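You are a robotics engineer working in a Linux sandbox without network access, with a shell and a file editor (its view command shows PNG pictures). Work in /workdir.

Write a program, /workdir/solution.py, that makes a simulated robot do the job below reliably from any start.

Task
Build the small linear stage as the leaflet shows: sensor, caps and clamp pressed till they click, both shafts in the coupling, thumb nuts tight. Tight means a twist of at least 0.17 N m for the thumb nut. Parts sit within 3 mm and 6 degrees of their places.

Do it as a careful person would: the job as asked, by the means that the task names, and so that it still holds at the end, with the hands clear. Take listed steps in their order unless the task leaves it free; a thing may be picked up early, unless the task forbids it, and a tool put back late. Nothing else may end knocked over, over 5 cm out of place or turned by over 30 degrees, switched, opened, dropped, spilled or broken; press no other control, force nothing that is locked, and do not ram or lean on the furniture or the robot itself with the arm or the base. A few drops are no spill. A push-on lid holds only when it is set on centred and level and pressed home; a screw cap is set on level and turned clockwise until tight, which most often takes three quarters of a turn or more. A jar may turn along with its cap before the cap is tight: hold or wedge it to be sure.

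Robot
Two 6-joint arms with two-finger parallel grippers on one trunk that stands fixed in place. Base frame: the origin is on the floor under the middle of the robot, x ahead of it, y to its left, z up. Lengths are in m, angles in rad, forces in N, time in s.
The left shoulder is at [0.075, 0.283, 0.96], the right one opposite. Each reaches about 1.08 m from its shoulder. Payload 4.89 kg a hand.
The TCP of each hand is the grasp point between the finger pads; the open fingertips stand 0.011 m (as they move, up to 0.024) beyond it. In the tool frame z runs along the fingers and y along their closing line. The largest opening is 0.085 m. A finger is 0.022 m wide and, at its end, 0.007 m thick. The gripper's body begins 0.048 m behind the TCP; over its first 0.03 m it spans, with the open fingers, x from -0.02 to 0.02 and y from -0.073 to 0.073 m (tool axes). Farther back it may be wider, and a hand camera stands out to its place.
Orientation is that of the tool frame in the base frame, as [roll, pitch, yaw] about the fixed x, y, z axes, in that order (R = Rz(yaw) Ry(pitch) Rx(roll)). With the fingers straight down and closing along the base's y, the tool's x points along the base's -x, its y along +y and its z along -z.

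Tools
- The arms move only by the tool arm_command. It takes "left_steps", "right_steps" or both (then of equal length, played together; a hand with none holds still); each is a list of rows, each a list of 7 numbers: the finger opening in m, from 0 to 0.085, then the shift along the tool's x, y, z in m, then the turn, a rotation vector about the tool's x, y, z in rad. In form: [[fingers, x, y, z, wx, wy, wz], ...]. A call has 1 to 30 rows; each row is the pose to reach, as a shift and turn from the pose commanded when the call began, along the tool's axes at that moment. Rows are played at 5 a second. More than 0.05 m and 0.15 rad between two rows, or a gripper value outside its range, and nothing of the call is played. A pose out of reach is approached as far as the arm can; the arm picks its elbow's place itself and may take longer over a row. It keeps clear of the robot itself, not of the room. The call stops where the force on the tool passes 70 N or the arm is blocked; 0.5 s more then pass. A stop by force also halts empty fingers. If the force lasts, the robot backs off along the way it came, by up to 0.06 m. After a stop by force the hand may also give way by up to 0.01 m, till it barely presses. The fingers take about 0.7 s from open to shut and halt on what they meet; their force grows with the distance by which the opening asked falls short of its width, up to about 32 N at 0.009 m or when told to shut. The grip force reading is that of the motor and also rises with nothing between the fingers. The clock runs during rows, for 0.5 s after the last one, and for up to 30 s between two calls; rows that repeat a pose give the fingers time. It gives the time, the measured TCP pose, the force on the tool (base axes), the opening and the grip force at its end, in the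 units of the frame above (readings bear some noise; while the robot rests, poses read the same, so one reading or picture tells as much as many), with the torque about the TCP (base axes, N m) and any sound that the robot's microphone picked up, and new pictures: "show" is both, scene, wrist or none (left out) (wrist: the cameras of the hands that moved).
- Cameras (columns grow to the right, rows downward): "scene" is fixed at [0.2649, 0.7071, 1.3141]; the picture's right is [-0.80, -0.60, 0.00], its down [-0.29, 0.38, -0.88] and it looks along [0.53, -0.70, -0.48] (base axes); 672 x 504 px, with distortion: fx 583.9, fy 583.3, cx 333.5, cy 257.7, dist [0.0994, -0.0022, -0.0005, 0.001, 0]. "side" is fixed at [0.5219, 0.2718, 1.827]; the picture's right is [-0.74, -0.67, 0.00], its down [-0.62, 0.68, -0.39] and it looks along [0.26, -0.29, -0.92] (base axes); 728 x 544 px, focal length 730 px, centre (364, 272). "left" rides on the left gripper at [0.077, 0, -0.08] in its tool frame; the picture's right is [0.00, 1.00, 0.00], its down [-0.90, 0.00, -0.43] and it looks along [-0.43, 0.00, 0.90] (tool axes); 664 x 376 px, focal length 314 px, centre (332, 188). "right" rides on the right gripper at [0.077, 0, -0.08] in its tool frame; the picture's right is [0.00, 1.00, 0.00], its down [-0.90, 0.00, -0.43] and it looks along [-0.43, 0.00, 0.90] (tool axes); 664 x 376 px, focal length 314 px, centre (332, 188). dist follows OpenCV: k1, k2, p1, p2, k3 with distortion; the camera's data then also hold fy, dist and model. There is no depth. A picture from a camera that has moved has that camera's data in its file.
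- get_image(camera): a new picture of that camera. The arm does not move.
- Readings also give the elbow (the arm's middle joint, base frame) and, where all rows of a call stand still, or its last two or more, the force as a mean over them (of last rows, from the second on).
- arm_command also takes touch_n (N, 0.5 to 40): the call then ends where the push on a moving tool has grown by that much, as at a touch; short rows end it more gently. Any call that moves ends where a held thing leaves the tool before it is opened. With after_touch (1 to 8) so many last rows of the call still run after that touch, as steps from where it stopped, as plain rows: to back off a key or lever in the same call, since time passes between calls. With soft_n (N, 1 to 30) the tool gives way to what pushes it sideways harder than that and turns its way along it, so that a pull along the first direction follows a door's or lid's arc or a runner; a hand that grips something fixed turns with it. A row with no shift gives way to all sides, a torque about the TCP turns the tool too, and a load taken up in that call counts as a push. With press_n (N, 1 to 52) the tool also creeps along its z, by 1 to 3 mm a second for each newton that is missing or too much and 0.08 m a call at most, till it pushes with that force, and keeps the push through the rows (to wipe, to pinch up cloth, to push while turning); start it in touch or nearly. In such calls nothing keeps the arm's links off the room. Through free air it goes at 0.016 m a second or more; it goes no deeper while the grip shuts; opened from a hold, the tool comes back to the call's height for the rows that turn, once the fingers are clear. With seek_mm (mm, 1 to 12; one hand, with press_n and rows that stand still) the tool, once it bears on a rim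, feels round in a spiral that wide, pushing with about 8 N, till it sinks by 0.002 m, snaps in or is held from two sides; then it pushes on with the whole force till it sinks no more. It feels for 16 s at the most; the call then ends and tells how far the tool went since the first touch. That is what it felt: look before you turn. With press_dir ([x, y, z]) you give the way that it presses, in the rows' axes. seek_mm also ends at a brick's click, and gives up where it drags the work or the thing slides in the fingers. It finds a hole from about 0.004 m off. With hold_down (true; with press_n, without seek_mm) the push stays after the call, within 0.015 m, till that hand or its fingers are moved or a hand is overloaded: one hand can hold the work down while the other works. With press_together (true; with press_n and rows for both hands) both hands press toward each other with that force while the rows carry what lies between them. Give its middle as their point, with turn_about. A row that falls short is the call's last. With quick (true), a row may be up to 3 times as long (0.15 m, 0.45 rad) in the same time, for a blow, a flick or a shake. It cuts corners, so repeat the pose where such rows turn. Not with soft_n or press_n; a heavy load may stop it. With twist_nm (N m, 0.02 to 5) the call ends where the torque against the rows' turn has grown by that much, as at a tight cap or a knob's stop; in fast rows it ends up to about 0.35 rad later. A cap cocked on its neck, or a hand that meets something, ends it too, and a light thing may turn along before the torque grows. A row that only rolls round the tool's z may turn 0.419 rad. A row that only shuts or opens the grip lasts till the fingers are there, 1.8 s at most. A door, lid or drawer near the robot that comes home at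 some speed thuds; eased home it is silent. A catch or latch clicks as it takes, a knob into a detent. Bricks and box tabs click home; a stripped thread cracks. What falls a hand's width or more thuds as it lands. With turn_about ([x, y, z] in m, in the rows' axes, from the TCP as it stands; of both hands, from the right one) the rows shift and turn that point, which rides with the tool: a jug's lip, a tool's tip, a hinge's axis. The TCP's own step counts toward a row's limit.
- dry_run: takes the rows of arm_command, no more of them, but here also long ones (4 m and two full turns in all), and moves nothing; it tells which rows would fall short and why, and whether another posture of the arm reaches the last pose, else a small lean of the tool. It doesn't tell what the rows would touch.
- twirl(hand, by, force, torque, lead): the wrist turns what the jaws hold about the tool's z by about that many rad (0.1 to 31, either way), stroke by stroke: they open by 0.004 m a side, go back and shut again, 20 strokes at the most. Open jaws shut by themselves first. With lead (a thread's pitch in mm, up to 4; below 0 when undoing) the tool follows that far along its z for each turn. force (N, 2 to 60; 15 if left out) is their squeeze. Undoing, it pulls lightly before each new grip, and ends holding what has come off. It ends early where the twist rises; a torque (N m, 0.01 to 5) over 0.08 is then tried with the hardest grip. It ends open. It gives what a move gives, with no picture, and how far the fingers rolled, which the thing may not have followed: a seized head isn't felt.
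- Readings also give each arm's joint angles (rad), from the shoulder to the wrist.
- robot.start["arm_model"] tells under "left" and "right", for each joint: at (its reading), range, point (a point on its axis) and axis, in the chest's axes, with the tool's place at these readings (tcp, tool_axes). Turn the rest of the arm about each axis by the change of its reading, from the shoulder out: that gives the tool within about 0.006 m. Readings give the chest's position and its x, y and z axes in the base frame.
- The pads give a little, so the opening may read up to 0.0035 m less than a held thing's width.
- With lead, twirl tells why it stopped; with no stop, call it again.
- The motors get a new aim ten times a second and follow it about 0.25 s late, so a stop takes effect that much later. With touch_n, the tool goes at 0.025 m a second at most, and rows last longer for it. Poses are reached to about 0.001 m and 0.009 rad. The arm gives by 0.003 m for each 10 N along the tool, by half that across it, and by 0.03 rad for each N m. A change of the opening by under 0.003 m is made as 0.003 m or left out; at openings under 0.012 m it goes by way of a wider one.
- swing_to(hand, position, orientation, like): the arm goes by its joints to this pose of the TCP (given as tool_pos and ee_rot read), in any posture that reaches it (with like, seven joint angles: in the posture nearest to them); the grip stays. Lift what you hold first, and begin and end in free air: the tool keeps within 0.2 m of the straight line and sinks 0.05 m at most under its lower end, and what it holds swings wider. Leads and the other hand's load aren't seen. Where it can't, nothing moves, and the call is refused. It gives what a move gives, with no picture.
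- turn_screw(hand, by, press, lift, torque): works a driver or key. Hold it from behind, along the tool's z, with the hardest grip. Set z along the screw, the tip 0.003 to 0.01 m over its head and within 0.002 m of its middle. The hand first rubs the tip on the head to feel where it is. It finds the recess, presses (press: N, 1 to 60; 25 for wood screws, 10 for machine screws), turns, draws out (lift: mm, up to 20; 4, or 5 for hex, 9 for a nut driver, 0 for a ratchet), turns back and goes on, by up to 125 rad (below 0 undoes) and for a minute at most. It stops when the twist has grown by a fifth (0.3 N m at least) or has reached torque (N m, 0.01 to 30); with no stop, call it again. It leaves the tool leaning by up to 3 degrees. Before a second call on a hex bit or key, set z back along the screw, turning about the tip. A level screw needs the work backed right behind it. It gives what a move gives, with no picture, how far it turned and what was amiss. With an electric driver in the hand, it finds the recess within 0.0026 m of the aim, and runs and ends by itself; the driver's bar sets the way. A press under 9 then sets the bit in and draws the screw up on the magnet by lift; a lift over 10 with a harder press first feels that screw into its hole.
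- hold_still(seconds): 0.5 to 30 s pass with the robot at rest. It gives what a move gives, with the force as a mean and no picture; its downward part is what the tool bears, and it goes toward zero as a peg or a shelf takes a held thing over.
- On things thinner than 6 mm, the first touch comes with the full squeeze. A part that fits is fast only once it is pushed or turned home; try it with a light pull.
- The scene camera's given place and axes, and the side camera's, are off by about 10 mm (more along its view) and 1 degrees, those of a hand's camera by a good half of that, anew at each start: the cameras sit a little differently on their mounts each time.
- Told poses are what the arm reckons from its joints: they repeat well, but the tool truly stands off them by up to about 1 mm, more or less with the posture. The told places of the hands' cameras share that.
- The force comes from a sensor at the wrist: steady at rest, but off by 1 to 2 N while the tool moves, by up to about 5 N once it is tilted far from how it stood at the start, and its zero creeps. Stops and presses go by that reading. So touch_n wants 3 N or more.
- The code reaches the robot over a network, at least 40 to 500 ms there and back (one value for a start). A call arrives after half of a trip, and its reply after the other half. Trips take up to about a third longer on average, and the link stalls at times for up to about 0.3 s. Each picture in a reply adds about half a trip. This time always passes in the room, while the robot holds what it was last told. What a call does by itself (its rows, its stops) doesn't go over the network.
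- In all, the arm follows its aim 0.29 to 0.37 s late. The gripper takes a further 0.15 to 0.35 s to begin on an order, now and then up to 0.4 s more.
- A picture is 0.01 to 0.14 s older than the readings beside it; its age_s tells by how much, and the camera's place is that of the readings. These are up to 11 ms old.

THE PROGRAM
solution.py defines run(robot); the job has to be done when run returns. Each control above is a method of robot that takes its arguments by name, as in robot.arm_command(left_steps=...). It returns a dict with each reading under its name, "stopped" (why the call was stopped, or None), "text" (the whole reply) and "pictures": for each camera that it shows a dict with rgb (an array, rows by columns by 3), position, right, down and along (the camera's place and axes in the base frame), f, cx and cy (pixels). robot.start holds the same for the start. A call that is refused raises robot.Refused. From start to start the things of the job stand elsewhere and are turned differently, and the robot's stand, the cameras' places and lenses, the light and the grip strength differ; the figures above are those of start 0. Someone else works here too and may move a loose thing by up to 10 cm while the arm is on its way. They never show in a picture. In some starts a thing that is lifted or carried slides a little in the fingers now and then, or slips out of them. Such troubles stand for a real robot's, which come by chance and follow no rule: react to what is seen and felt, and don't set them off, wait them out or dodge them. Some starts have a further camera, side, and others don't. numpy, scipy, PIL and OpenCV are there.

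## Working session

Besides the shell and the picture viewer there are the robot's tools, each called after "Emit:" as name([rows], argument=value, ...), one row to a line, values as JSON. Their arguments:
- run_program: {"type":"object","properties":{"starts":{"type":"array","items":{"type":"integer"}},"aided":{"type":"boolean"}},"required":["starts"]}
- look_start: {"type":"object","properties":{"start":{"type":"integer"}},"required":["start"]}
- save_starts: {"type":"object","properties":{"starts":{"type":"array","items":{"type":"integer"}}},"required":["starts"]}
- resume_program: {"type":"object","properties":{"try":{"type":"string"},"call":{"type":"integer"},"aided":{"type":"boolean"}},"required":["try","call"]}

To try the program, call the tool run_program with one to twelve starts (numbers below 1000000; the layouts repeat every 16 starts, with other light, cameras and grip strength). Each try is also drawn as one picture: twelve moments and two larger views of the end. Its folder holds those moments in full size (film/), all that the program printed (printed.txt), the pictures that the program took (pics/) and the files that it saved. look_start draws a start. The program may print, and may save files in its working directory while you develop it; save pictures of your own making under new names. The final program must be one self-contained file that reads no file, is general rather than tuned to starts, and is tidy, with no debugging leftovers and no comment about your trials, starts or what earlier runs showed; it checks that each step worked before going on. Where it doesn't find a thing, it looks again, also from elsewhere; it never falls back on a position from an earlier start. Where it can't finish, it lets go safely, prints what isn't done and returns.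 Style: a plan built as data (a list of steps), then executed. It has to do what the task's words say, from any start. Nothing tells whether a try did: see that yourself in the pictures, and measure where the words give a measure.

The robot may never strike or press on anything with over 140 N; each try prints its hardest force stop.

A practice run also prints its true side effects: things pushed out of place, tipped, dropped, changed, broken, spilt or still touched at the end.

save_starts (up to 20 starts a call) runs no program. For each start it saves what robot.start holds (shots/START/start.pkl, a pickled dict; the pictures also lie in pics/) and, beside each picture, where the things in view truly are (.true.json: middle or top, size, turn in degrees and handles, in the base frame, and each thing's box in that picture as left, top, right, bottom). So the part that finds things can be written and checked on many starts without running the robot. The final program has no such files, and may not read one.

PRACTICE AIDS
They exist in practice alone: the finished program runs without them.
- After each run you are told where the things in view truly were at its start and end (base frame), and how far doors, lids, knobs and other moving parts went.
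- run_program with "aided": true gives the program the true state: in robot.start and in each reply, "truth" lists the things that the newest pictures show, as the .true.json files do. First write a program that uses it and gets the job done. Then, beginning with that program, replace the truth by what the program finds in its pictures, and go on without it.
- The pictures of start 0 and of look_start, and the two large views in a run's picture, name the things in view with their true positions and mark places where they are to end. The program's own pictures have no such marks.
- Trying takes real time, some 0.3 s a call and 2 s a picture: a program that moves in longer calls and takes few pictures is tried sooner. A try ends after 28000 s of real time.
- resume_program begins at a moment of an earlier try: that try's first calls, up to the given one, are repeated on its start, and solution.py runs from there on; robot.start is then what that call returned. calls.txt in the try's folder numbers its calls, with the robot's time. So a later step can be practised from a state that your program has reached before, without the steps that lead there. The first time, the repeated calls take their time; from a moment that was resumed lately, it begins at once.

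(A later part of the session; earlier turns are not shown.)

View /workdir/dev/m1.png

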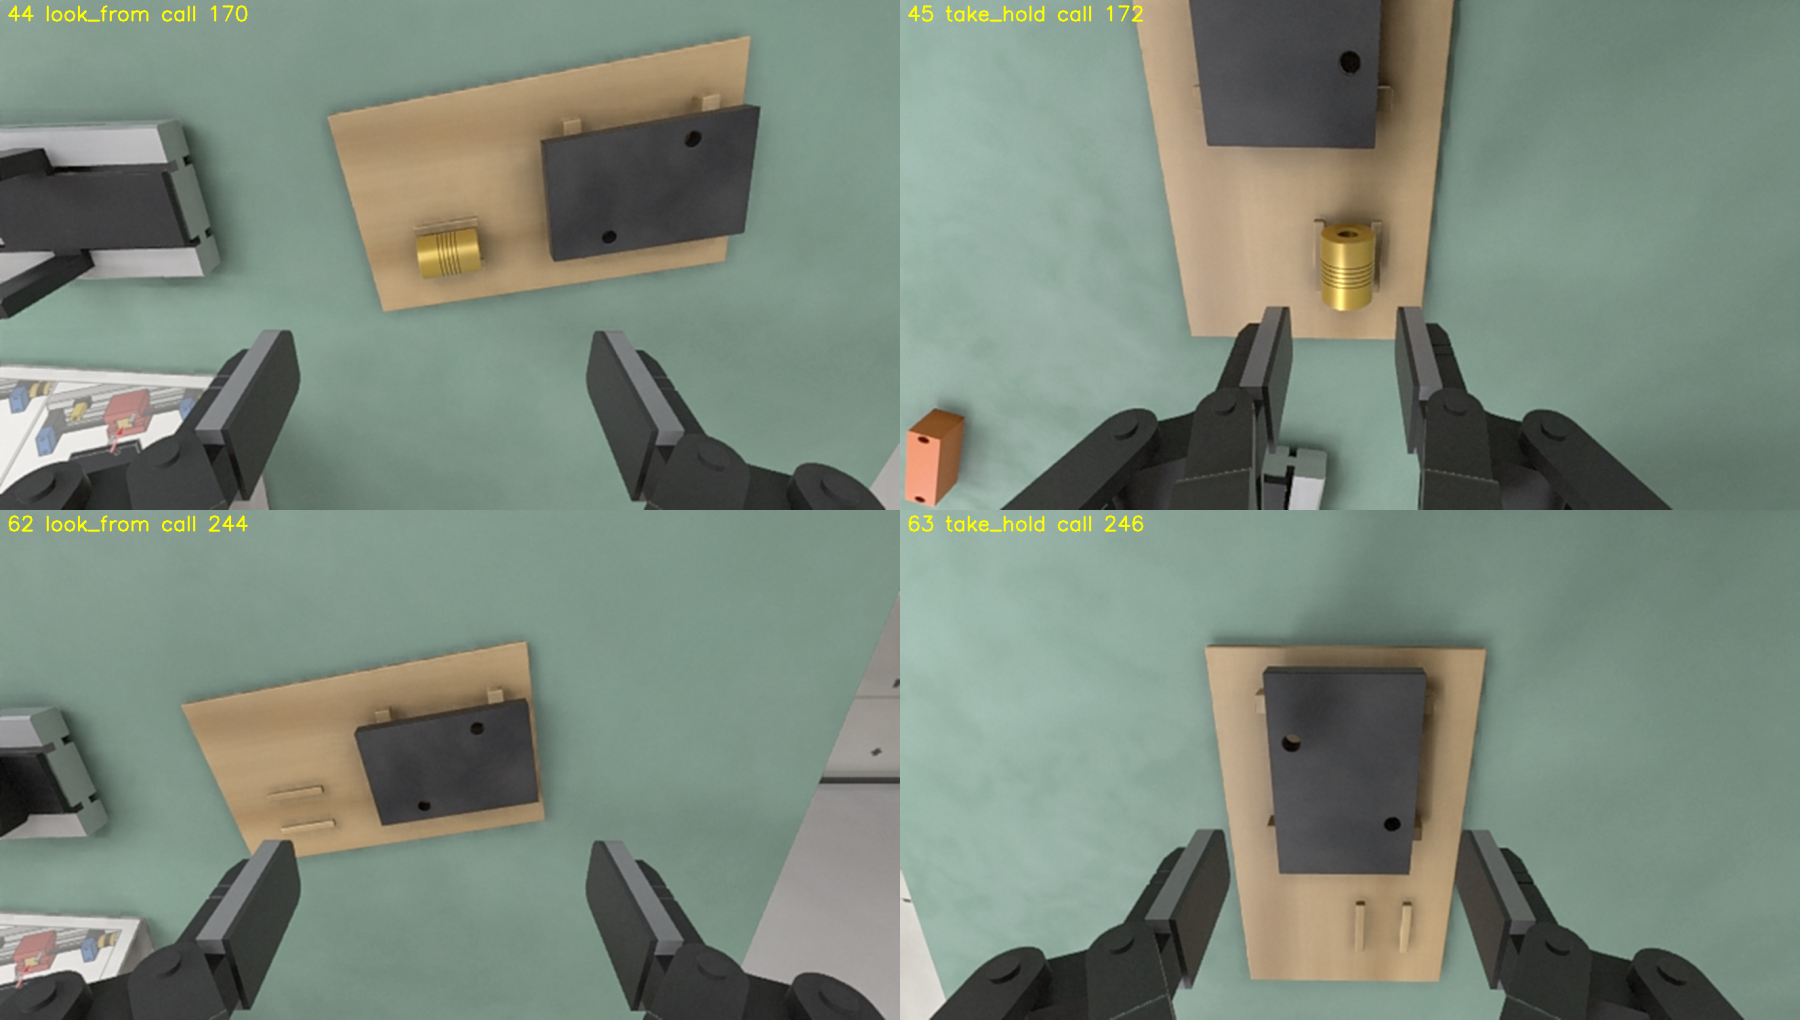

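```bash
cd /workdir; wc -l dev/src/*.py; cat dev/src/00_head.py dev/src/10_solids.py dev/src/15_models.py dev/src/17_kinds.py
```

```text
   86 dev/src/00_head.py
  133 dev/src/10_solids.py
  103 dev/src/15_models.py
   79 dev/src/17_kinds.py
  117 dev/src/20_view.py
  219 dev/src/25_fit.py
  152 dev/src/30_arm.py
  176 dev/src/40_cell.py
  168 dev/src/50_grasp.py
  244 dev/src/60_steps.py
 1477 total
"""Builds the small linear stage of the leaflet with two arms and their hand cameras.

Every part is modelled as a few convex prisms. The models are fitted to the edges in the hand
cameras' pictures: on the table, in the fingers and, as a check, in place on the bed. PLAN, at the
end of the file, lists the leaflet's steps; run() carries them out.

Shapes are drawn in mm; everything else is in m, rad, N and s. Poses are 4 x 4 matrices.
"""
from copy import copy
from dataclasses import dataclass, replace
from functools import cached_property, lru_cache
from itertools import product
from operator import itemgetter

import cv2
import numpy as np
from scipy.spatial.transform import Rotation

MM = 0.001
DEG = np.pi / 180
QUARTER = 90 * DEG
TABLE_Z = 0.74
X, Y, Z = np.eye(3)
first_of = itemgetter(0)


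class Trouble(Exception):
    """Something did not go as it should; the step may be tried again."""


# ---------------------------------------------------------------- poses

def pose(place=(0, 0, 0), turn=(0, 0, 0)):
    """The pose with this place and this rotation vector."""
    out = np.eye(4)
    out[:3, :3] = cv2.Rodrigues(np.array(turn, float))[0]
    out[:3, 3] = place
    return out


def inverse(frame):
    out = np.eye(4)
    out[:3, :3] = frame[:3, :3].T
    out[:3, 3] = -frame[:3, 3] @ frame[:3, :3]
    return out


def carry(frame, points):
    """Points of a frame in that frame's parent."""
    return np.asarray(points) @ frame[:3, :3].T + frame[:3, 3]


def shifted(frame, shift):
    """A pose moved along its parent's axes."""
    out = frame.copy()
    out[:3, 3] += shift
    return out


def turn_of(frame):
    return Rotation.from_matrix(frame[:3, :3]).as_rotvec()


def nudged(place, change):
    """A pose shifted, and turned about its own origin, in its parent's axes."""
    return pose(place[:3, 3] + change[:3], change[3:]) @ shifted(place, -place[:3, 3])


def gap(a, b):
    """The distance and the angle between two poses."""
    cosine = (np.sum(a[:3, :3] * b[:3, :3]) - 1) / 2
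    return np.linalg.norm(a[:3, 3] - b[:3, 3]), np.arccos(np.clip(cosine, -1, 1))


DOWN = pose(turn=np.pi * Y)


def downward(place, yaw=0.0, lean=(0.0, 0.0, 0.0)):
    """A tool pose with the fingers down. At yaw 0 the camera looks away from the robot."""
    return pose(place, yaw * Z) @ pose(turn=lean) @ DOWN


def unit(vectors):
    return vectors / (np.linalg.norm(vectors, axis=-1, keepdims=True) + 1e-12)


# ---------------------------------------------------------------- solids

TABLE, GREY, BLACK, RED, BLUE, ORANGE, GOLD, WOOD, STEEL, UNSEEN = range(10)
COLOURS = np.array([[94, 120, 106], [125, 125, 125], [28, 28, 28], [115, 36, 32], [43, 73, 135], [176, 84, 32],
                    [135, 105, 28], [150, 112, 65], [110, 110, 110]], float)


class Prism:
    """A convex outline drawn out along an axis; the outline runs anticlockwise in the next two axes."""

    def __init__(self, colour, axis, outline, low, high):
        outline = np.array(outline, float) * MM
        count = len(outline)
        order = np.argsort([(axis + 1) % 3, (axis + 2) % 3, axis])
        below, above = (np.c_[outline, np.full(count, end * MM)][:, order] for end in (low, high))
        along = np.eye(3)[axis]
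        sides = unit(np.cross(np.roll(below, -1, 0) - below, along))
        side = np.arange(count)
        self.colour = colour
        self.corners = np.r_[below, above]
        self.normals = np.r_[sides, [-along, along]]
        self.offsets = np.r_[np.sum(sides * below, 1), -low * MM, high * MM]
        self.starts = np.r_[below, above, below]
        self.ends = np.r_[np.roll(below, -1, 0), np.roll(above, -1, 0), above]
        self.flanks = self.normals[np.c_[np.tile(side, 3), np.r_[[count] * count, [count + 1] * count, np.roll(side, 1)]]]
        self.smooth = np.sum(self.flanks[:, 0] * self.flanks[:, 1], 1) > 0.6

    def moved(self, frame):
        """This prism in the frame's parent."""
        out, turn = copy(self), frame[:3, :3].T
        out.corners, out.starts, out.ends = (carry(frame, points) for points in (self.corners, self.starts, self.ends))
        out.normals, out.flanks = self.normals @ turn, self.flanks @ turn
        out.offsets = self.offsets + out.normals @ frame[:3, 3]
        return out


def box(colour, x, y, z):
    (x0, x1), (y0, y1) = sorted(x), sorted(y)
    return Prism(colour, 2, [(x0, y0), (x1, y0), (x1, y1), (x0, y1)], *z)


def rod(colour, axis, centre, radius, span):
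    count = 24 if radius > 6 else 12
    angles = np.arange(count) * 2 * np.pi / count
    radius = radius * 2 / (1 + np.cos(np.pi / count))
    return Prism(colour, axis, np.array(centre) + radius * np.c_[np.cos(angles), np.sin(angles)], *span)


def both(half):
    return -half, half


class Shape:
    """A union of prisms that rays can be cast at."""

    def __init__(self, *prisms):
        self.prisms = prisms
        for name in ("corners", "normals", "offsets", "starts", "ends", "flanks", "smooth"):
            setattr(self, name, np.concatenate([getattr(prism, name) for prism in prisms]))
        counts = [len(prism.offsets) for prism in prisms]
        self.first = np.cumsum([0] + counts[:-1])
        self.owner = np.repeat(np.arange(len(prisms)), counts)
        self.colours = np.array([prism.colour for prism in prisms])
        self.low, self.high = self.corners.min(0), self.corners.max(0)
        self.radius = np.linalg.norm(self.corners, axis=1).max()

    def cast(self, eye, rays):
        """For each ray: how many of its lengths away it hits (inf if not), the colour and the normal there."""
        reach, colour, normal = np.full(len(rays), np.inf), np.full(len(rays), TABLE), np.zeros((len(rays), 3))
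        ends = (np.array([self.low, self.high]) - eye)[:, None] / np.where(rays == 0, 1e-12, rays)
        near = np.flatnonzero(ends.min(0).max(1) <= ends.max(0).min(1))
        if len(near):
            slope = (rays[near] @ self.normals.T).astype(np.float32)
            slope[slope == 0] = 1e-12
            t = (self.offsets - self.normals @ eye).astype(np.float32) / slope
            entries = np.where(slope < 0, t, -np.inf)
            enter = np.maximum.reduceat(entries, self.first, axis=1)
            leave = np.minimum.reduceat(np.where(slope > 0, t, np.inf), self.first, axis=1)
            enter[(enter > leave) | (enter < 0)] = np.inf
            prism = enter.argmin(1)
            face = np.where(self.owner == prism[:, None], entries, -np.inf).argmax(1)
            hit = np.isfinite(enter.min(1))
            reach[near] = enter.min(1)
            colour[near[hit]], normal[near[hit]] = self.colours[prism[hit]], self.normals[face[hit]]
        return reach, colour, normal

    def distance(self, points):
        """A lower bound on each point's distance from the shape; below 0 inside it."""
        heights = points @ self.normals.T - self.offsets
        return np.maximum.reduceat(heights, self.first, axis=1).min(1)

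    def along_edges(self, edges, counts):
        """So many points on each of these edges, and the edges' directions there."""
        counts = np.ceil(counts).astype(int)
        edge = np.repeat(edges, counts)
        share = (np.arange(len(edge)) - np.repeat(np.cumsum(counts) - counts, counts) + 0.5) / np.repeat(counts, counts)
        run = self.ends[edge] - self.starts[edge]
        return self.starts[edge] + share[:, None] * run, unit(run)

    @cached_property
    def cloud(self):
        """Points all over the shape's edges."""
        lengths = np.linalg.norm(self.ends - self.starts, axis=1)
        points = np.r_[self.corners, self.along_edges(np.arange(len(lengths)), lengths / (7 * MM))[0]]
        return points[np.unique(np.round(points / (2 * MM)), axis=0, return_index=True)[1]]

    def outline(self, eye, focal, spacing):
        """Points about every few pixels on the edges seen from eye: place, direction, colours left and right."""
        facing = np.einsum("eki,ei->ek", self.flanks, eye - self.starts) > 0
        shown = np.flatnonzero(np.where(self.smooth, facing[:, 0] != facing[:, 1], facing.any(1)))
        angle = np.linalg.norm(unit(self.starts[shown] - eye) - unit(self.ends[shown] - eye), axis=1)
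        points, runs = self.along_edges(shown, angle * focal / spacing)
        rays = points - eye
        depth = np.linalg.norm(rays, axis=1)
        aside = unit(np.cross(rays, runs)) * (depth / focal)[:, None] * 0.7
        reach, colour, normal = (np.split(a, 3) for a in self.cast(eye, np.r_[rays, rays - aside, rays + aside]))
        crease = np.sum(normal[1] * normal[2], 1) < 0.5
        keep = (reach[0] > 1 - 0.25 * MM / depth) & ((colour[1] != colour[2]) | crease)
        return points[keep], runs[keep], colour[1][keep], colour[2][keep]


def touches(first, second, margin):
    """Whether two (shape, pose) pairs come closer than the margin."""
    if gap(first[1], second[1])[0] > first[0].radius + second[0].radius + margin:
        return False
    for (shape, place), (other, other_place) in ((first, second), (second, first)):
        points = carry(inverse(place) @ other_place, other.cloud)
        points = points[np.all((points > shape.low - margin) & (points < shape.high + margin), axis=1)]
        if len(points) and shape.distance(points).min() < margin:
            return True
    return False


# ---------------------------------------------------------------- the parts' shapes

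SIDES = (-1, 1)
BLOCKS_X, POSTS_X, SOCKET = (-37, 159), -111, (121, -27)


def bed_shape():
    """The bed, about the middle of its underside, with x pointing away from the motor."""
    prisms = [box(GREY, both(171), both(37.8), (0, 19.8)), box(GREY, (-25, 147), both(6), (19, 28)),
              box(BLACK, (-170.5, -82), both(18), (19, 24.7))]
    x, y = SOCKET
    for s in SIDES:
        prisms += [box(BLACK, both(171.1), (s * 16.7, s * 21.4), (15, 20)),
                   box(BLACK, (POSTS_X - 7, POSTS_X + 7), (s * 21.5, s * 30), (19, 67)),
                   rod(STEEL, 2, (POSTS_X, s * 26.25), 2.4, (67, 75.6)),
                   box(BLACK, (x + s * 7.5, x + s * 10.5), (y - 9.5, y + 9.5), (19, 28)),
                   box(BLACK, (x - 10.5, x + 10.5), (y + s * 6.5, y + s * 9.5), (19, 28))]
    for x in BLOCKS_X:
        prisms.append(box(BLACK, (x - 8, x + 8), both(21), (19, 41.8)))
        for s in SIDES:
            prisms += [box(BLACK, (x - 8, x + 8), (s * 4.2, s * 21), (41, 50.4)),
                       rod(STEEL, 2, (x, s * 14), 2.4, (50, 59))]
    return Shape(*prisms)


def carriage_shape():
    prisms = [box(RED, both(25), both(28), (7, 13.8))]
    for s in SIDES:
        prisms += [box(RED, both(25), (s * 6.5, s * 28), (0, 8)), box(RED, both(25), (s * 11.3, s * 28), (13, 37)),
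                   rod(STEEL, 2, (s * 18, s * 20), 2.9, (37, 52.5))]
        prisms += [box(RED, (end * 12, end * 25), (s * 5.7, s * 12), (13, 36)) for end in SIDES]
    return Shape(*prisms)


def motor_shape():
    """The motor, about the middle of its body, with x along its shaft."""
    outline = [(21, -17), (21, 17), (17, 21), (-17, 21), (-21, 17), (-21, -17), (-17, -21), (17, -21)]
    bands = ((BLACK, -34, -18), (GREY, -18, -10), (BLACK, -10, 25), (GREY, 25, 34))
    return Shape(*[Prism(colour, 0, outline, *span) for colour, *span in bands], rod(STEEL, 0, (0, 0), 4, (34, 50)))


def bar_shape(colour, half_length, hole):
    return Shape(box(colour, both(7.9), both(half_length), both(7.85)),
                 *[rod(BLACK, 2, (0, s * hole), 2.75, both(7.9)) for s in SIDES])


BED = bed_shape()
CARRIAGE = carriage_shape()
MOTOR = motor_shape()
CAP = bar_shape(BLUE, 20.75, 14)
CLAMP = bar_shape(ORANGE, 30, 26.25)
SENSOR = Shape(box(GOLD, both(6.8), both(5.8), (-14.9, 14.6)), rod(BLACK, 2, (0, 0), 3.35, (14, 14.65)))
SCREW = Shape(box(GOLD, both(9.9), both(10.8), both(10.8)), rod(STEEL, 0, (0, 0), 4.8, (-82.5, 96.5)),
              rod(STEEL, 0, (0, 0), 4, (-119, 113)))
COUPLING = Shape(rod(GOLD, 0, (0, 0), 11, both(14.75)), rod(BLACK, 0, (0, 0), 4.2, both(14.8)))
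PLATE = Shape(box(BLACK, both(45), both(29), both(5)))
NUT = Shape(rod(GOLD, 2, (0, 0), 10.8, (-3, 8.7)), rod(GOLD, 2, (0, 0), 7, (-9, 0)),
            rod(BLACK, 2, (0, 0), 3.15, (-9.05, 8.75)))
REST = Shape(box(WOOD, both(95), both(55), (0, 6)))
LEAFLET = Shape(Prism(GREY, 0, [(-96, 0), (-86, 0), (47, 261), (39, 265)], *both(210)),
                box(GREY, both(210), both(96), (0, 3)))

OPEN = 0.085


def tip(opening):
    """How far the fingertips stand beyond the TCP at this opening."""
    return np.sqrt(0.0566 ** 2 - (opening / 2 - 0.0064) ** 2) - 0.0326


def pad_prisms(width):
    """The two finger pads in the tool's frame, this many mm apart."""
    end, inner = tip(width * MM) / MM, width / 2 + 0.3
    corner = [(end - 5 + 5 * np.sin(angle), 6 + 5 * np.cos(angle)) for angle in np.arange(4) * 30 * DEG]
    outline = [(end - 37.5, -11), *[(z, -x) for z, x in corner], *corner[::-1], (end - 37.5, 11)]
    return [Prism(colour, 1, outline, *sorted((s * (inner + low), s * (inner + high))))
            for s in SIDES for colour, low, high in ((BLACK, 0, 1.5), (GREY, 1.5, 6.65))]


@lru_cache(maxsize=None)
def gripper_shape(width):
    """The gripper with its camera and wrist in the tool's frame, open by this many mm."""
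    end, inner = tip(width * MM) / MM, width / 2
    prisms = pad_prisms(width) + [box(BLACK, both(32), both(38), (-100, -62)), rod(BLACK, 2, (0, 0), 44, (-270, -90)),
                                  box(BLACK, (35, 108), both(26), (-125, -68))]
    links = ((8, [(inner + 6, end - 18), (inner + 6, end - 50), (inner + 20, end - 40), (inner + 13, end - 19)]),
             (14, [(inner + 1, end - 37), (inner + 1, end - 52), (inner + 31, end - 57), (inner + 30, end - 46),
                   (inner + 16, end - 36)]),
             (14, [(inner + 18, end - 52), (20, -90), (66, -92), (68, -68), (inner + 30, end - 48)]),
             (19.5, [(inner + 1, end - 41), (6, -77), (17, -83), (inner + 13, end - 47), (inner + 9, end - 39)]))
    for s, (half, outline) in product(SIDES, links):
        hull = cv2.convexHull(np.float32(outline) * np.float32([s, 1]))[:, 0]
        prisms.append(Prism(BLACK, 0, hull, *both(half)))
    return Shape(*prisms)


def gripper(opening):
    return gripper_shape(round(min(opening, OPEN) / MM))


PADS = Shape(*pad_prisms(OPEN / MM))


# ---------------------------------------------------------------- kinds of things

def turns(axis, count):
    return [pose(turn=2 * np.pi * k / count * axis) for k in range(count)]


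def combined(first, second):
    return [a @ b for a in first for b in second]


@dataclass(eq=False)
class Grasp:
    """The tool's pose in a part's frame, the part's width there, and whether it can be fitted when held so."""
    tool: np.ndarray
    width: float
    fits: bool
    cost: float


def pinches(width, depth, yaws, x=0, z=0, fits=True):
    """The grasps, at every lean, with the fingertips about depth beyond the point (x, 0, z); mm and degrees."""
    return [Grasp(downward((x * MM, 0, z * MM), yaw * DEG, lean * DEG * Y) @ pose(((depth - less) * MM - tip(width * MM)) * Z),
                  width * MM, fits, 0.06 * less)
            for yaw, lean, less in product(yaws, range(-180, 180, 15), (0, 1.5, 3))]


@dataclass(eq=False)
class Kind:
    """A shape, the turns that leave it the same, its grasps, and the turns that lay it on its other sides."""
    name: str
    shape: Shape
    symmetries: list
    grasps: list = ()
    tumbles: tuple = ()
    floor: float = 0.0

    def resting(self, turn=(0, 0, 0), floor=0.0):
        """The pose in which the shape, turned so, lies at the origin of a floor this high over the table."""
        turned = pose(turn=turn)
        return shifted(turned, (TABLE_Z + floor - carry(turned, self.shape.corners)[:, 2].min()) * Z)

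    def gap(self, a, b):
        """The distance and the angle between two poses of this shape."""
        return min((gap(a, b @ symmetry) for symmetry in self.symmetries), key=lambda both_gaps: both_gaps[1])


@dataclass(eq=False)
class Thing:
    """A thing with its pose, while it is loose and that is known, or with its pose on the bed once it is fitted."""
    kind: Kind
    place: np.ndarray = None
    seat: np.ndarray = None

    @property
    def body(self):
        return self.kind.shape, self.place


ALONG, ACROSS = (0, 180), (90, -90)
KINDS = {kind.name: kind for kind in (
    Kind("bed", BED, turns(Z, 1)),
    Kind("leaflet", LEAFLET, turns(Z, 1)),
    Kind("rest", REST, turns(Z, 2)),
    Kind("carriage", CARRIAGE, turns(Z, 2), pinches(50, 8, ACROSS, z=24) + pinches(56, 8, ALONG, z=24),
         (QUARTER * X, QUARTER * Y)),
    Kind("motor", MOTOR, turns(X, 4), pinches(42, 10, ALONG, x=-20), (-QUARTER * Y,)),
    Kind("plate", PLATE, turns(Z, 2), pinches(58, 3.5, ALONG), floor=16 * MM),
    Kind("screw", SCREW, turns(X, 4), pinches(10, 8, (0,), x=41) + pinches(10, 8, (180,), x=-41)),
    Kind("clamp", CLAMP, combined(turns(Z, 2), turns(Y, 2)), pinches(16, 5, ACROSS) + pinches(60, 5, ALONG, fits=False),
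         (QUARTER * Y, QUARTER * X)),
    Kind("cap", CAP, combined(turns(Z, 2), turns(Y, 2)), pinches(16, 5, ACROSS) + pinches(42, 5, ALONG, fits=False),
         (QUARTER * Y, QUARTER * X)),
    Kind("coupling", COUPLING, combined(turns(X, 24), turns(Z, 2)),
         pinches(21, 4.5, ALONG) + pinches(30, 4.5, ACROSS, fits=False), (QUARTER * Y,), floor=5.5 * MM),
    Kind("nut", NUT, turns(Z, 24), pinches(22, 6, (0,), z=3), (QUARTER * Y, 2 * QUARTER * Y)),
    Kind("sensor", SENSOR, turns(Z, 2), pinches(14, 6, ACROSS, z=7) + pinches(12, 6, ALONG, z=7),
         (QUARTER * X, QUARTER * Y, 2 * QUARTER * X)))}
```

```bash
cd /workdir; cat dev/src/30_arm.py dev/src/40_cell.py
```

```text
# ---------------------------------------------------------------- arms

CAMERA_LEAN = np.arcsin(0.431)
GIVE = 0.6 * MM
PLAY = np.repeat([0.6 * MM, 0.3 * DEG], 3)


class Arm:
    """An arm's geometry, in the posture that it has at the start."""

    def __init__(self, model, chest):
        points, axes = np.array(model["point"]) + chest, np.array(model["axis"])
        tcp, across = np.array(model["tcp"]) + chest, axes[1]
        self.base = points[0]
        self.upper, self.fore = (np.linalg.norm(np.cross(points[a] - points[b], across)) for a, b in ((3, 1), (4, 3)))
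        self.hand = np.linalg.norm(np.cross(tcp - points[5], axes[5]))
        wrist = points[5] + axes[5] * (axes[5] @ (tcp - points[5]))
        self.wrist = np.linalg.norm(np.cross(wrist - points[4], across))
        self.aside = (wrist - self.base) @ across

    def posture(self, tool):
        """The arm's heading, its spare reach, the roll of its last joint, and the three wrist joints' places."""
        third = tool[:3, 3] - self.hand * tool[:3, 2]
        x, y, _ = third - self.base
        heading = np.arctan2(y, x) - np.arcsin(np.clip(self.aside / np.hypot(x, y), -1, 1))
        across = np.array([-np.sin(heading), np.cos(heading), 0])
        ahead = unit(np.cross(tool[:3, 2], across))
        second = third - self.wrist * ahead
        first = second - self.aside * across
        spare = self.upper + self.fore - np.linalg.norm(first - self.base)
        roll = np.arctan2(-tool[:3, 1] @ ahead, -tool[:3, 0] @ ahead)
        return heading, spare, roll, np.array([first, second, third])

    def reaches(self, tool):
        _, spare, roll, _ = self.posture(tool)
        return spare > 0.012 and abs(roll) < 165 * DEG

    def split(self, tool):
        """A tool pose as the arguments of downward(), with the yaw counted the way that the wrist can turn."""
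        heading = self.posture(tool)[0]
        *_, z, w = Rotation.from_matrix((tool @ inverse(DOWN))[:3, :3]).as_quat()
        yaw = heading + (2 * np.arctan2(z, w) - heading + np.pi) % (2 * np.pi) - np.pi
        return np.r_[tool[:3, 3], yaw, turn_of(pose(turn=-yaw * Z) @ tool @ inverse(DOWN))]


class Hand:
    """One arm's motions, readings and camera.

    aim is the commanded pose of the tool and tool the measured one. load is the thing in the fingers;
    taken and held are its poses in the tool's frame, as it was gripped and as it was last seen.
    """

    def __init__(self, robot, name):
        self.robot, self.name = robot, name
        self.arm = Arm(robot.start["arm_model"][name], np.array(robot.start["chest position"]))
        self.home = downward((0.55, 1.25 * self.arm.base[1], TABLE_Z + 0.3))
        self.told_mount = pose((0.077, 0, -0.08), -CAMERA_LEAN * Y) @ pose(turn=QUARTER * Z)
        self.mount = self.told_mount
        self.offset = np.zeros(3)
        self.table_colour = None
        self.grip, self.heard = OPEN, ""
        self.load = self.taken = self.held = None
        self.note(robot.start)
        self.look()
        self.aim = self.tool

    def note(self, reply):
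        """Takes the readings from a reply."""
        self.tool = pose(reply[f"{self.name}_tool_pos"] + self.offset,
                         Rotation.from_euler("xyz", reply[f"{self.name}_ee_rot"]).as_rotvec())
        self.opening = reply[f"{self.name}_grip_width"]
        self.force = np.array(reply[f"{self.name}_wrist_force"])
        self.stopped = reply.get("stopped") or ""
        self.heard += str(reply.get("heard") or "")
        if self.load:
            self.load.place = self.tool @ self.held

    def order(self, control, **arguments):
        try:
            self.note(control(**arguments))
        except self.robot.Refused as refusal:
            raise Trouble(f"the {self.name} arm refused an order: {refusal}") from refusal

    def look(self):
        picture = self.robot.get_image(camera=self.name)["pictures"][self.name]
        axes = Rotation.from_matrix(np.c_[picture["right"], picture["down"], picture["along"]])
        tool = pose(picture["position"], axes.as_rotvec()) @ inverse(self.told_mount)
        self.offset = self.offset + tool[:3, 3] - self.tool[:3, 3]
        self.tool = tool
        return View(self, picture, tool, self.opening)

    def play(self, poses, **options):
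        """Plays tool poses as the rows of one call. Returns whether the call was stopped."""
        steps = [inverse(self.aim) @ goal for goal in poses]
        rows = [[float(value) for value in (self.grip, *step[:3, 3], *turn_of(step))] for step in steps]
        self.order(self.robot.arm_command, **{f"{self.name}_steps": rows}, **options)
        if "on the row's line" in self.stopped:
            way = unit(poses[-1][:3, 3] - self.aim[:3, 3])
            nearest = min(poses, key=lambda row: gap(row, self.tool))
            self.aim = shifted(nearest, way * (way @ (self.tool[:3, 3] - nearest[:3, 3])))
        else:
            self.aim = self.tool if self.stopped else poses[-1]
        if self.load and (self.opening < 5 * MM or "left the tool" in self.stopped):
            lost, self.load = self.load, None
            lost.place = shifted(lost.place, (lost.kind.resting()[2, 3] - lost.place[2, 3]) * Z)
            raise Trouble(f"the {lost.kind.name} slipped out of the fingers")
        return bool(self.stopped)

    def route(self, goals, step):
        """The poses, a row apart, on the straight legs through these goals."""
        poses, start = [], self.arm.split(self.aim)
        for goal in goals:
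            change = self.arm.split(goal) - start
            turn = abs(change[3]) + np.linalg.norm(change[4:])
            count = int(max(np.linalg.norm(change[:3]) / step, turn / 0.14)) + 1
            for share in np.arange(1, count + 1) / count:
                row = start + share * change
                poses.append(downward(row[:3], row[3], row[4:]))
            start = start + change
        return poses

    def move(self, *goals, step=0.012):
        """Moves through the goals, in free air, and corrects the reckoned aim by where the tool comes to rest."""
        poses = self.route(goals, step)
        for first in range(0, len(poses), 24):
            stretch = poses[first:first + 24]
            if self.play(stretch + stretch[-1:]):
                raise Trouble(f"the {self.name} arm was stopped: {self.stopped}")
            error = np.r_[self.tool[:3, 3] - self.aim[:3, 3], turn_of(self.tool @ inverse(self.aim))]
            self.aim = nudged(self.aim, error - 0.7 * np.clip(error, -PLAY, PLAY))

    def push(self, shift, force, step=1.5 * MM):
        """Moves straight until the push has grown by this force, and eases off there. Returns whether it has."""
        count = min(int(np.linalg.norm(shift) / step) + 1, 30)
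        return self.play([shifted(self.aim, shift * (row + 1) / count) for row in range(count)], touch_n=force)

        self.grip = min(opening, OPEN)
        self.play([self.aim])

    def twirl(self, **arguments):
        """Turns what is between the fingers about the tool's axis."""
        self.order(self.robot.twirl, hand=self.name, force=20, **arguments)
        self.aim, self.grip = self.tool, self.opening

    def release(self):
        """Opens the fingers a little and draws them back."""
        self.load = None
        self.set_grip(self.grip or self.opening + 9 * MM)
        self.move(shifted(self.aim, -0.035 * self.aim[:3, 2]))


# ---------------------------------------------------------------- the table and the ways across it

SURE = 0.42
CRUISE = TABLE_Z + 0.1
LOOKOUTS = {"right": ((0.70, -0.55, 0), (0.86, -0.50, 12), (0.80, -0.17, 12), (0.68, -0.15, 0)),
            "left": ((0.68, 0.33, 0), (0.84, 0.40, 12), (0.80, 0.10, 12))}


def lowest(shape, place):
    return carry(place, shape.corners)[:, 2].min()


class Cell:
    """The two hands and what is known of the things on the table."""

    def __init__(self, robot, parts):
        self.hands = [Hand(robot, name) for name in LOOKOUTS]
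        self.things = {name: Thing(KINDS[name.split()[-1]]) for name in ("bed", "leaflet", "rest", *parts)}
        self.bed = self.things["bed"]
        self.top = None

    def bodies(self, *but):
        """The (shape, pose) pairs of the things whose places are known."""
        return [thing.body for thing in self.things.values() if thing.place is not None and thing not in but]

    def stage(self, *but):
        """The bed and the parts that are fitted to it, as one shape."""
        parts = [thing for thing in self.things.values() if thing.seat is not None and thing not in but]
        return Shape(*BED.prisms, *[prism.moved(part.seat) for part in parts for prism in part.kind.shape.prisms])

    def join(self, thing, seat):
        """Notes a part as one with the bed, at this pose on it."""
        thing.place, thing.seat = None, seat
        self.bed.kind = replace(self.bed.kind, shape=self.stage())

    def separate(self, thing):
        """Notes a part as loose."""
        if thing.seat is not None:
            thing.place, thing.seat = self.bed.place @ thing.seat, None
            self.bed.kind = replace(self.bed.kind, shape=self.stage())

    @property
    def lookers(self):
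        """The hands to look with: one that holds something stays over the table."""
        return [hand for hand in self.hands if hand.load] or self.hands

    def free(self, hand, tool, opening, margin, *but):
        """Whether the hand reaches this pose and stays that far from the table and the things."""
        if not hand.arm.reaches(tool) or lowest(gripper(opening), tool) < TABLE_Z + margin:
            return False
        wrist = hand.arm.posture(tool)[3]
        return wrist[:, 2].min() > TABLE_Z + 0.09 and not any(
            touches((gripper(opening), tool), (shape, place), margin)
            or shape.distance(carry(inverse(place), wrist)).min() < 0.065 + 2 * margin for shape, place in self.bodies(*but))

    def passable(self, hand, goals):
        """Whether the hand and its load get through these goals; the room they need shrinks toward both ends."""
        for tool in hand.route(goals, 0.015):
            margin = min(0.012, 0.25 * min(gap(tool, end)[0] for end in (hand.aim, goals[-1])) - 0.01)
            if not self.free(hand, tool, max(hand.grip, hand.opening), margin, hand.load):
                return False
            if hand.load and any(touches((hand.load.kind.shape, tool @ hand.held), body, margin)
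                                 for body in self.bodies(hand.load)):
                return False
        return True

    def raised(self, hand, tool, height=CRUISE, back=0.0):
        """A pose lifted till hand and load are at this height, and drawn back at least as far as its reach needs."""
        bottom = lowest(gripper(hand.opening), tool)
        if hand.load:
            bottom = min(bottom, lowest(hand.load.kind.shape, tool @ hand.held))
        tool = shifted(tool, max(height - bottom, 0) * Z - back * X)
        inward = unit((hand.arm.base - hand.arm.posture(tool)[3][0]) * (1, 1, 0))
        return shifted(tool, inward * 1.2 * max(0.018 - hand.arm.posture(tool)[1], 0))

    def travel(self, hand, goal):
        """Parks the other hand, and takes this one up, across and down to the goal."""
        for other in self.hands:
            if other is not hand and goal is not hand.home and gap(other.aim, other.home)[0] > 0.02:
                self.travel(other, other.home)
        backs = sorted(product((0, 0.1, 0.22), repeat=2), key=sum)
        for height, (first, second) in product((CRUISE, CRUISE + 0.05), backs):
            goals = [self.raised(hand, hand.aim, height), self.raised(hand, hand.aim, height, first),
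                     self.raised(hand, goal, height, second), self.raised(hand, goal, height), goal]
            if self.passable(hand, goals):
                return hand.move(*goals, step=0.025 if hand.load else 0.04)
        raise Trouble(f"the {hand.name} hand finds no free way")

    def look_from(self, hand, tool):
        hand.grip = hand.grip if hand.load else OPEN
        self.travel(hand, tool)
        return hand.look()

    def look_at(self, shape, place, round_by=0.0):
        """A view of a shape's place from near by."""
        middle = carry(place, (shape.low + shape.high) / 2)
        hands = sorted(self.lookers, key=lambda hand: np.linalg.norm(middle - hand.arm.base))
        for farther, hand, yaw, lean in product((0, 0.06, 0.14), hands, (0, -30, 30), range(0, 40, 8)):
            tool = downward(middle, yaw * DEG + round_by, -lean * DEG * Y)
            camera = tool @ hand.mount
            tool = shifted(tool, middle - camera[:3, 3] - (0.21 + 0.4 * shape.radius + farther) * camera[:3, 2])
            if self.free(hand, tool, OPEN, 0.015, hand.load):
                return self.look_from(hand, tool)
        raise Trouble("there is no free place to look from")

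    def look_round(self, hand):
        """The views from all of a hand's lookouts."""
        return [self.look_from(hand, downward((x, y, TABLE_Z + 0.32), 0, -lean * DEG * Y))
                for x, y, lean in LOOKOUTS[hand.name]]

    def spot(self, thing, views, within=2.0):
        """Searches the views for a thing, lying any way, near its last place. Returns whether it was found."""
        kind, (low, high) = thing.kind, self.top
        if thing.place is not None:
            low, high = np.maximum(low, thing.place[:2, 3] - within), np.minimum(high, thing.place[:2, 3] + within)
        upright = [kind.resting(floor=floor) for floor in {kind.floor, 0.0}]
        found = []
        for rests in (upright, [kind.resting(turn) for turn in kind.tumbles]):
            found = sorted(found + detect(kind, rests, views, (low, high), self.bodies(thing)), key=first_of)
            if found and found[-1][0] > 0.6:
                break
        if not found or found[-1][0] < SURE:
            return False
        thing.place = found[-1][1]
        return True

    def survey(self):
        """Finds the table, the things on it and the true places of the hands' cameras."""
        views = {hand: self.look_round(hand) for hand in self.hands}
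        everything = sum(views.values(), [])
        for hand in self.hands:
            find_pads(hand, views[hand])
            calibrate(hand, views[hand], [])
        self.top = table_top(everything)
        things = sorted(self.things.values(), key=lambda thing: list(KINDS).index(thing.kind.name))
        steady = [thing for thing in things if self.spot(thing, everything) and thing.kind.shape is not LEAFLET]
        for hand in self.hands:
            calibrate(hand, views[hand], steady)
        for thing in things:
            if thing.place is None:
                any(self.spot(thing, [view]) for view in reversed(everything))

    def review(self, view, *but):
        """Looks for each loose thing that this view should show, and does not, near where it was."""
        for thing in self.things.values():
            if thing.place is None or thing in but or thing.kind.shape is LEAFLET:
                continue
            shape, others = thing.kind.shape, self.bodies(thing)
            if any(edge.share > 0.4 for edge in outlines([view], *thing.body, others)):
                if judge(shape, fit(*thing.body, [view], others), [view], others) < 0.25:
                    self.spot(thing, [view], within=0.13)

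    def inspect(self, thing, round_by=0.0):
        """Looks at a thing's last place from near by. Returns whether it is there, now measured closely."""
        for _ in range(3):
            view = self.look_at(*thing.body, round_by)
            self.review(view, thing, view.hand.load)
            score, place = best_way_round(thing.kind, thing.place, [view], self.bodies(thing))
            if score > SURE:
                thing.place = place
                return True
            if not self.spot(thing, [view], within=0.3):
                break
        return False

    def find(self, thing):
        """Finds a loose thing: where it was last, else from the lookouts."""
        if thing.place is not None and any(self.inspect(thing, turn * DEG) for turn in (0, 70, -70)):
            return
        for hand in self.lookers:
            if self.spot(thing, self.look_round(hand)) and self.inspect(thing):
                return
        thing.place = None
        raise Trouble(f"the {thing.kind.name} is nowhere to be seen")
```

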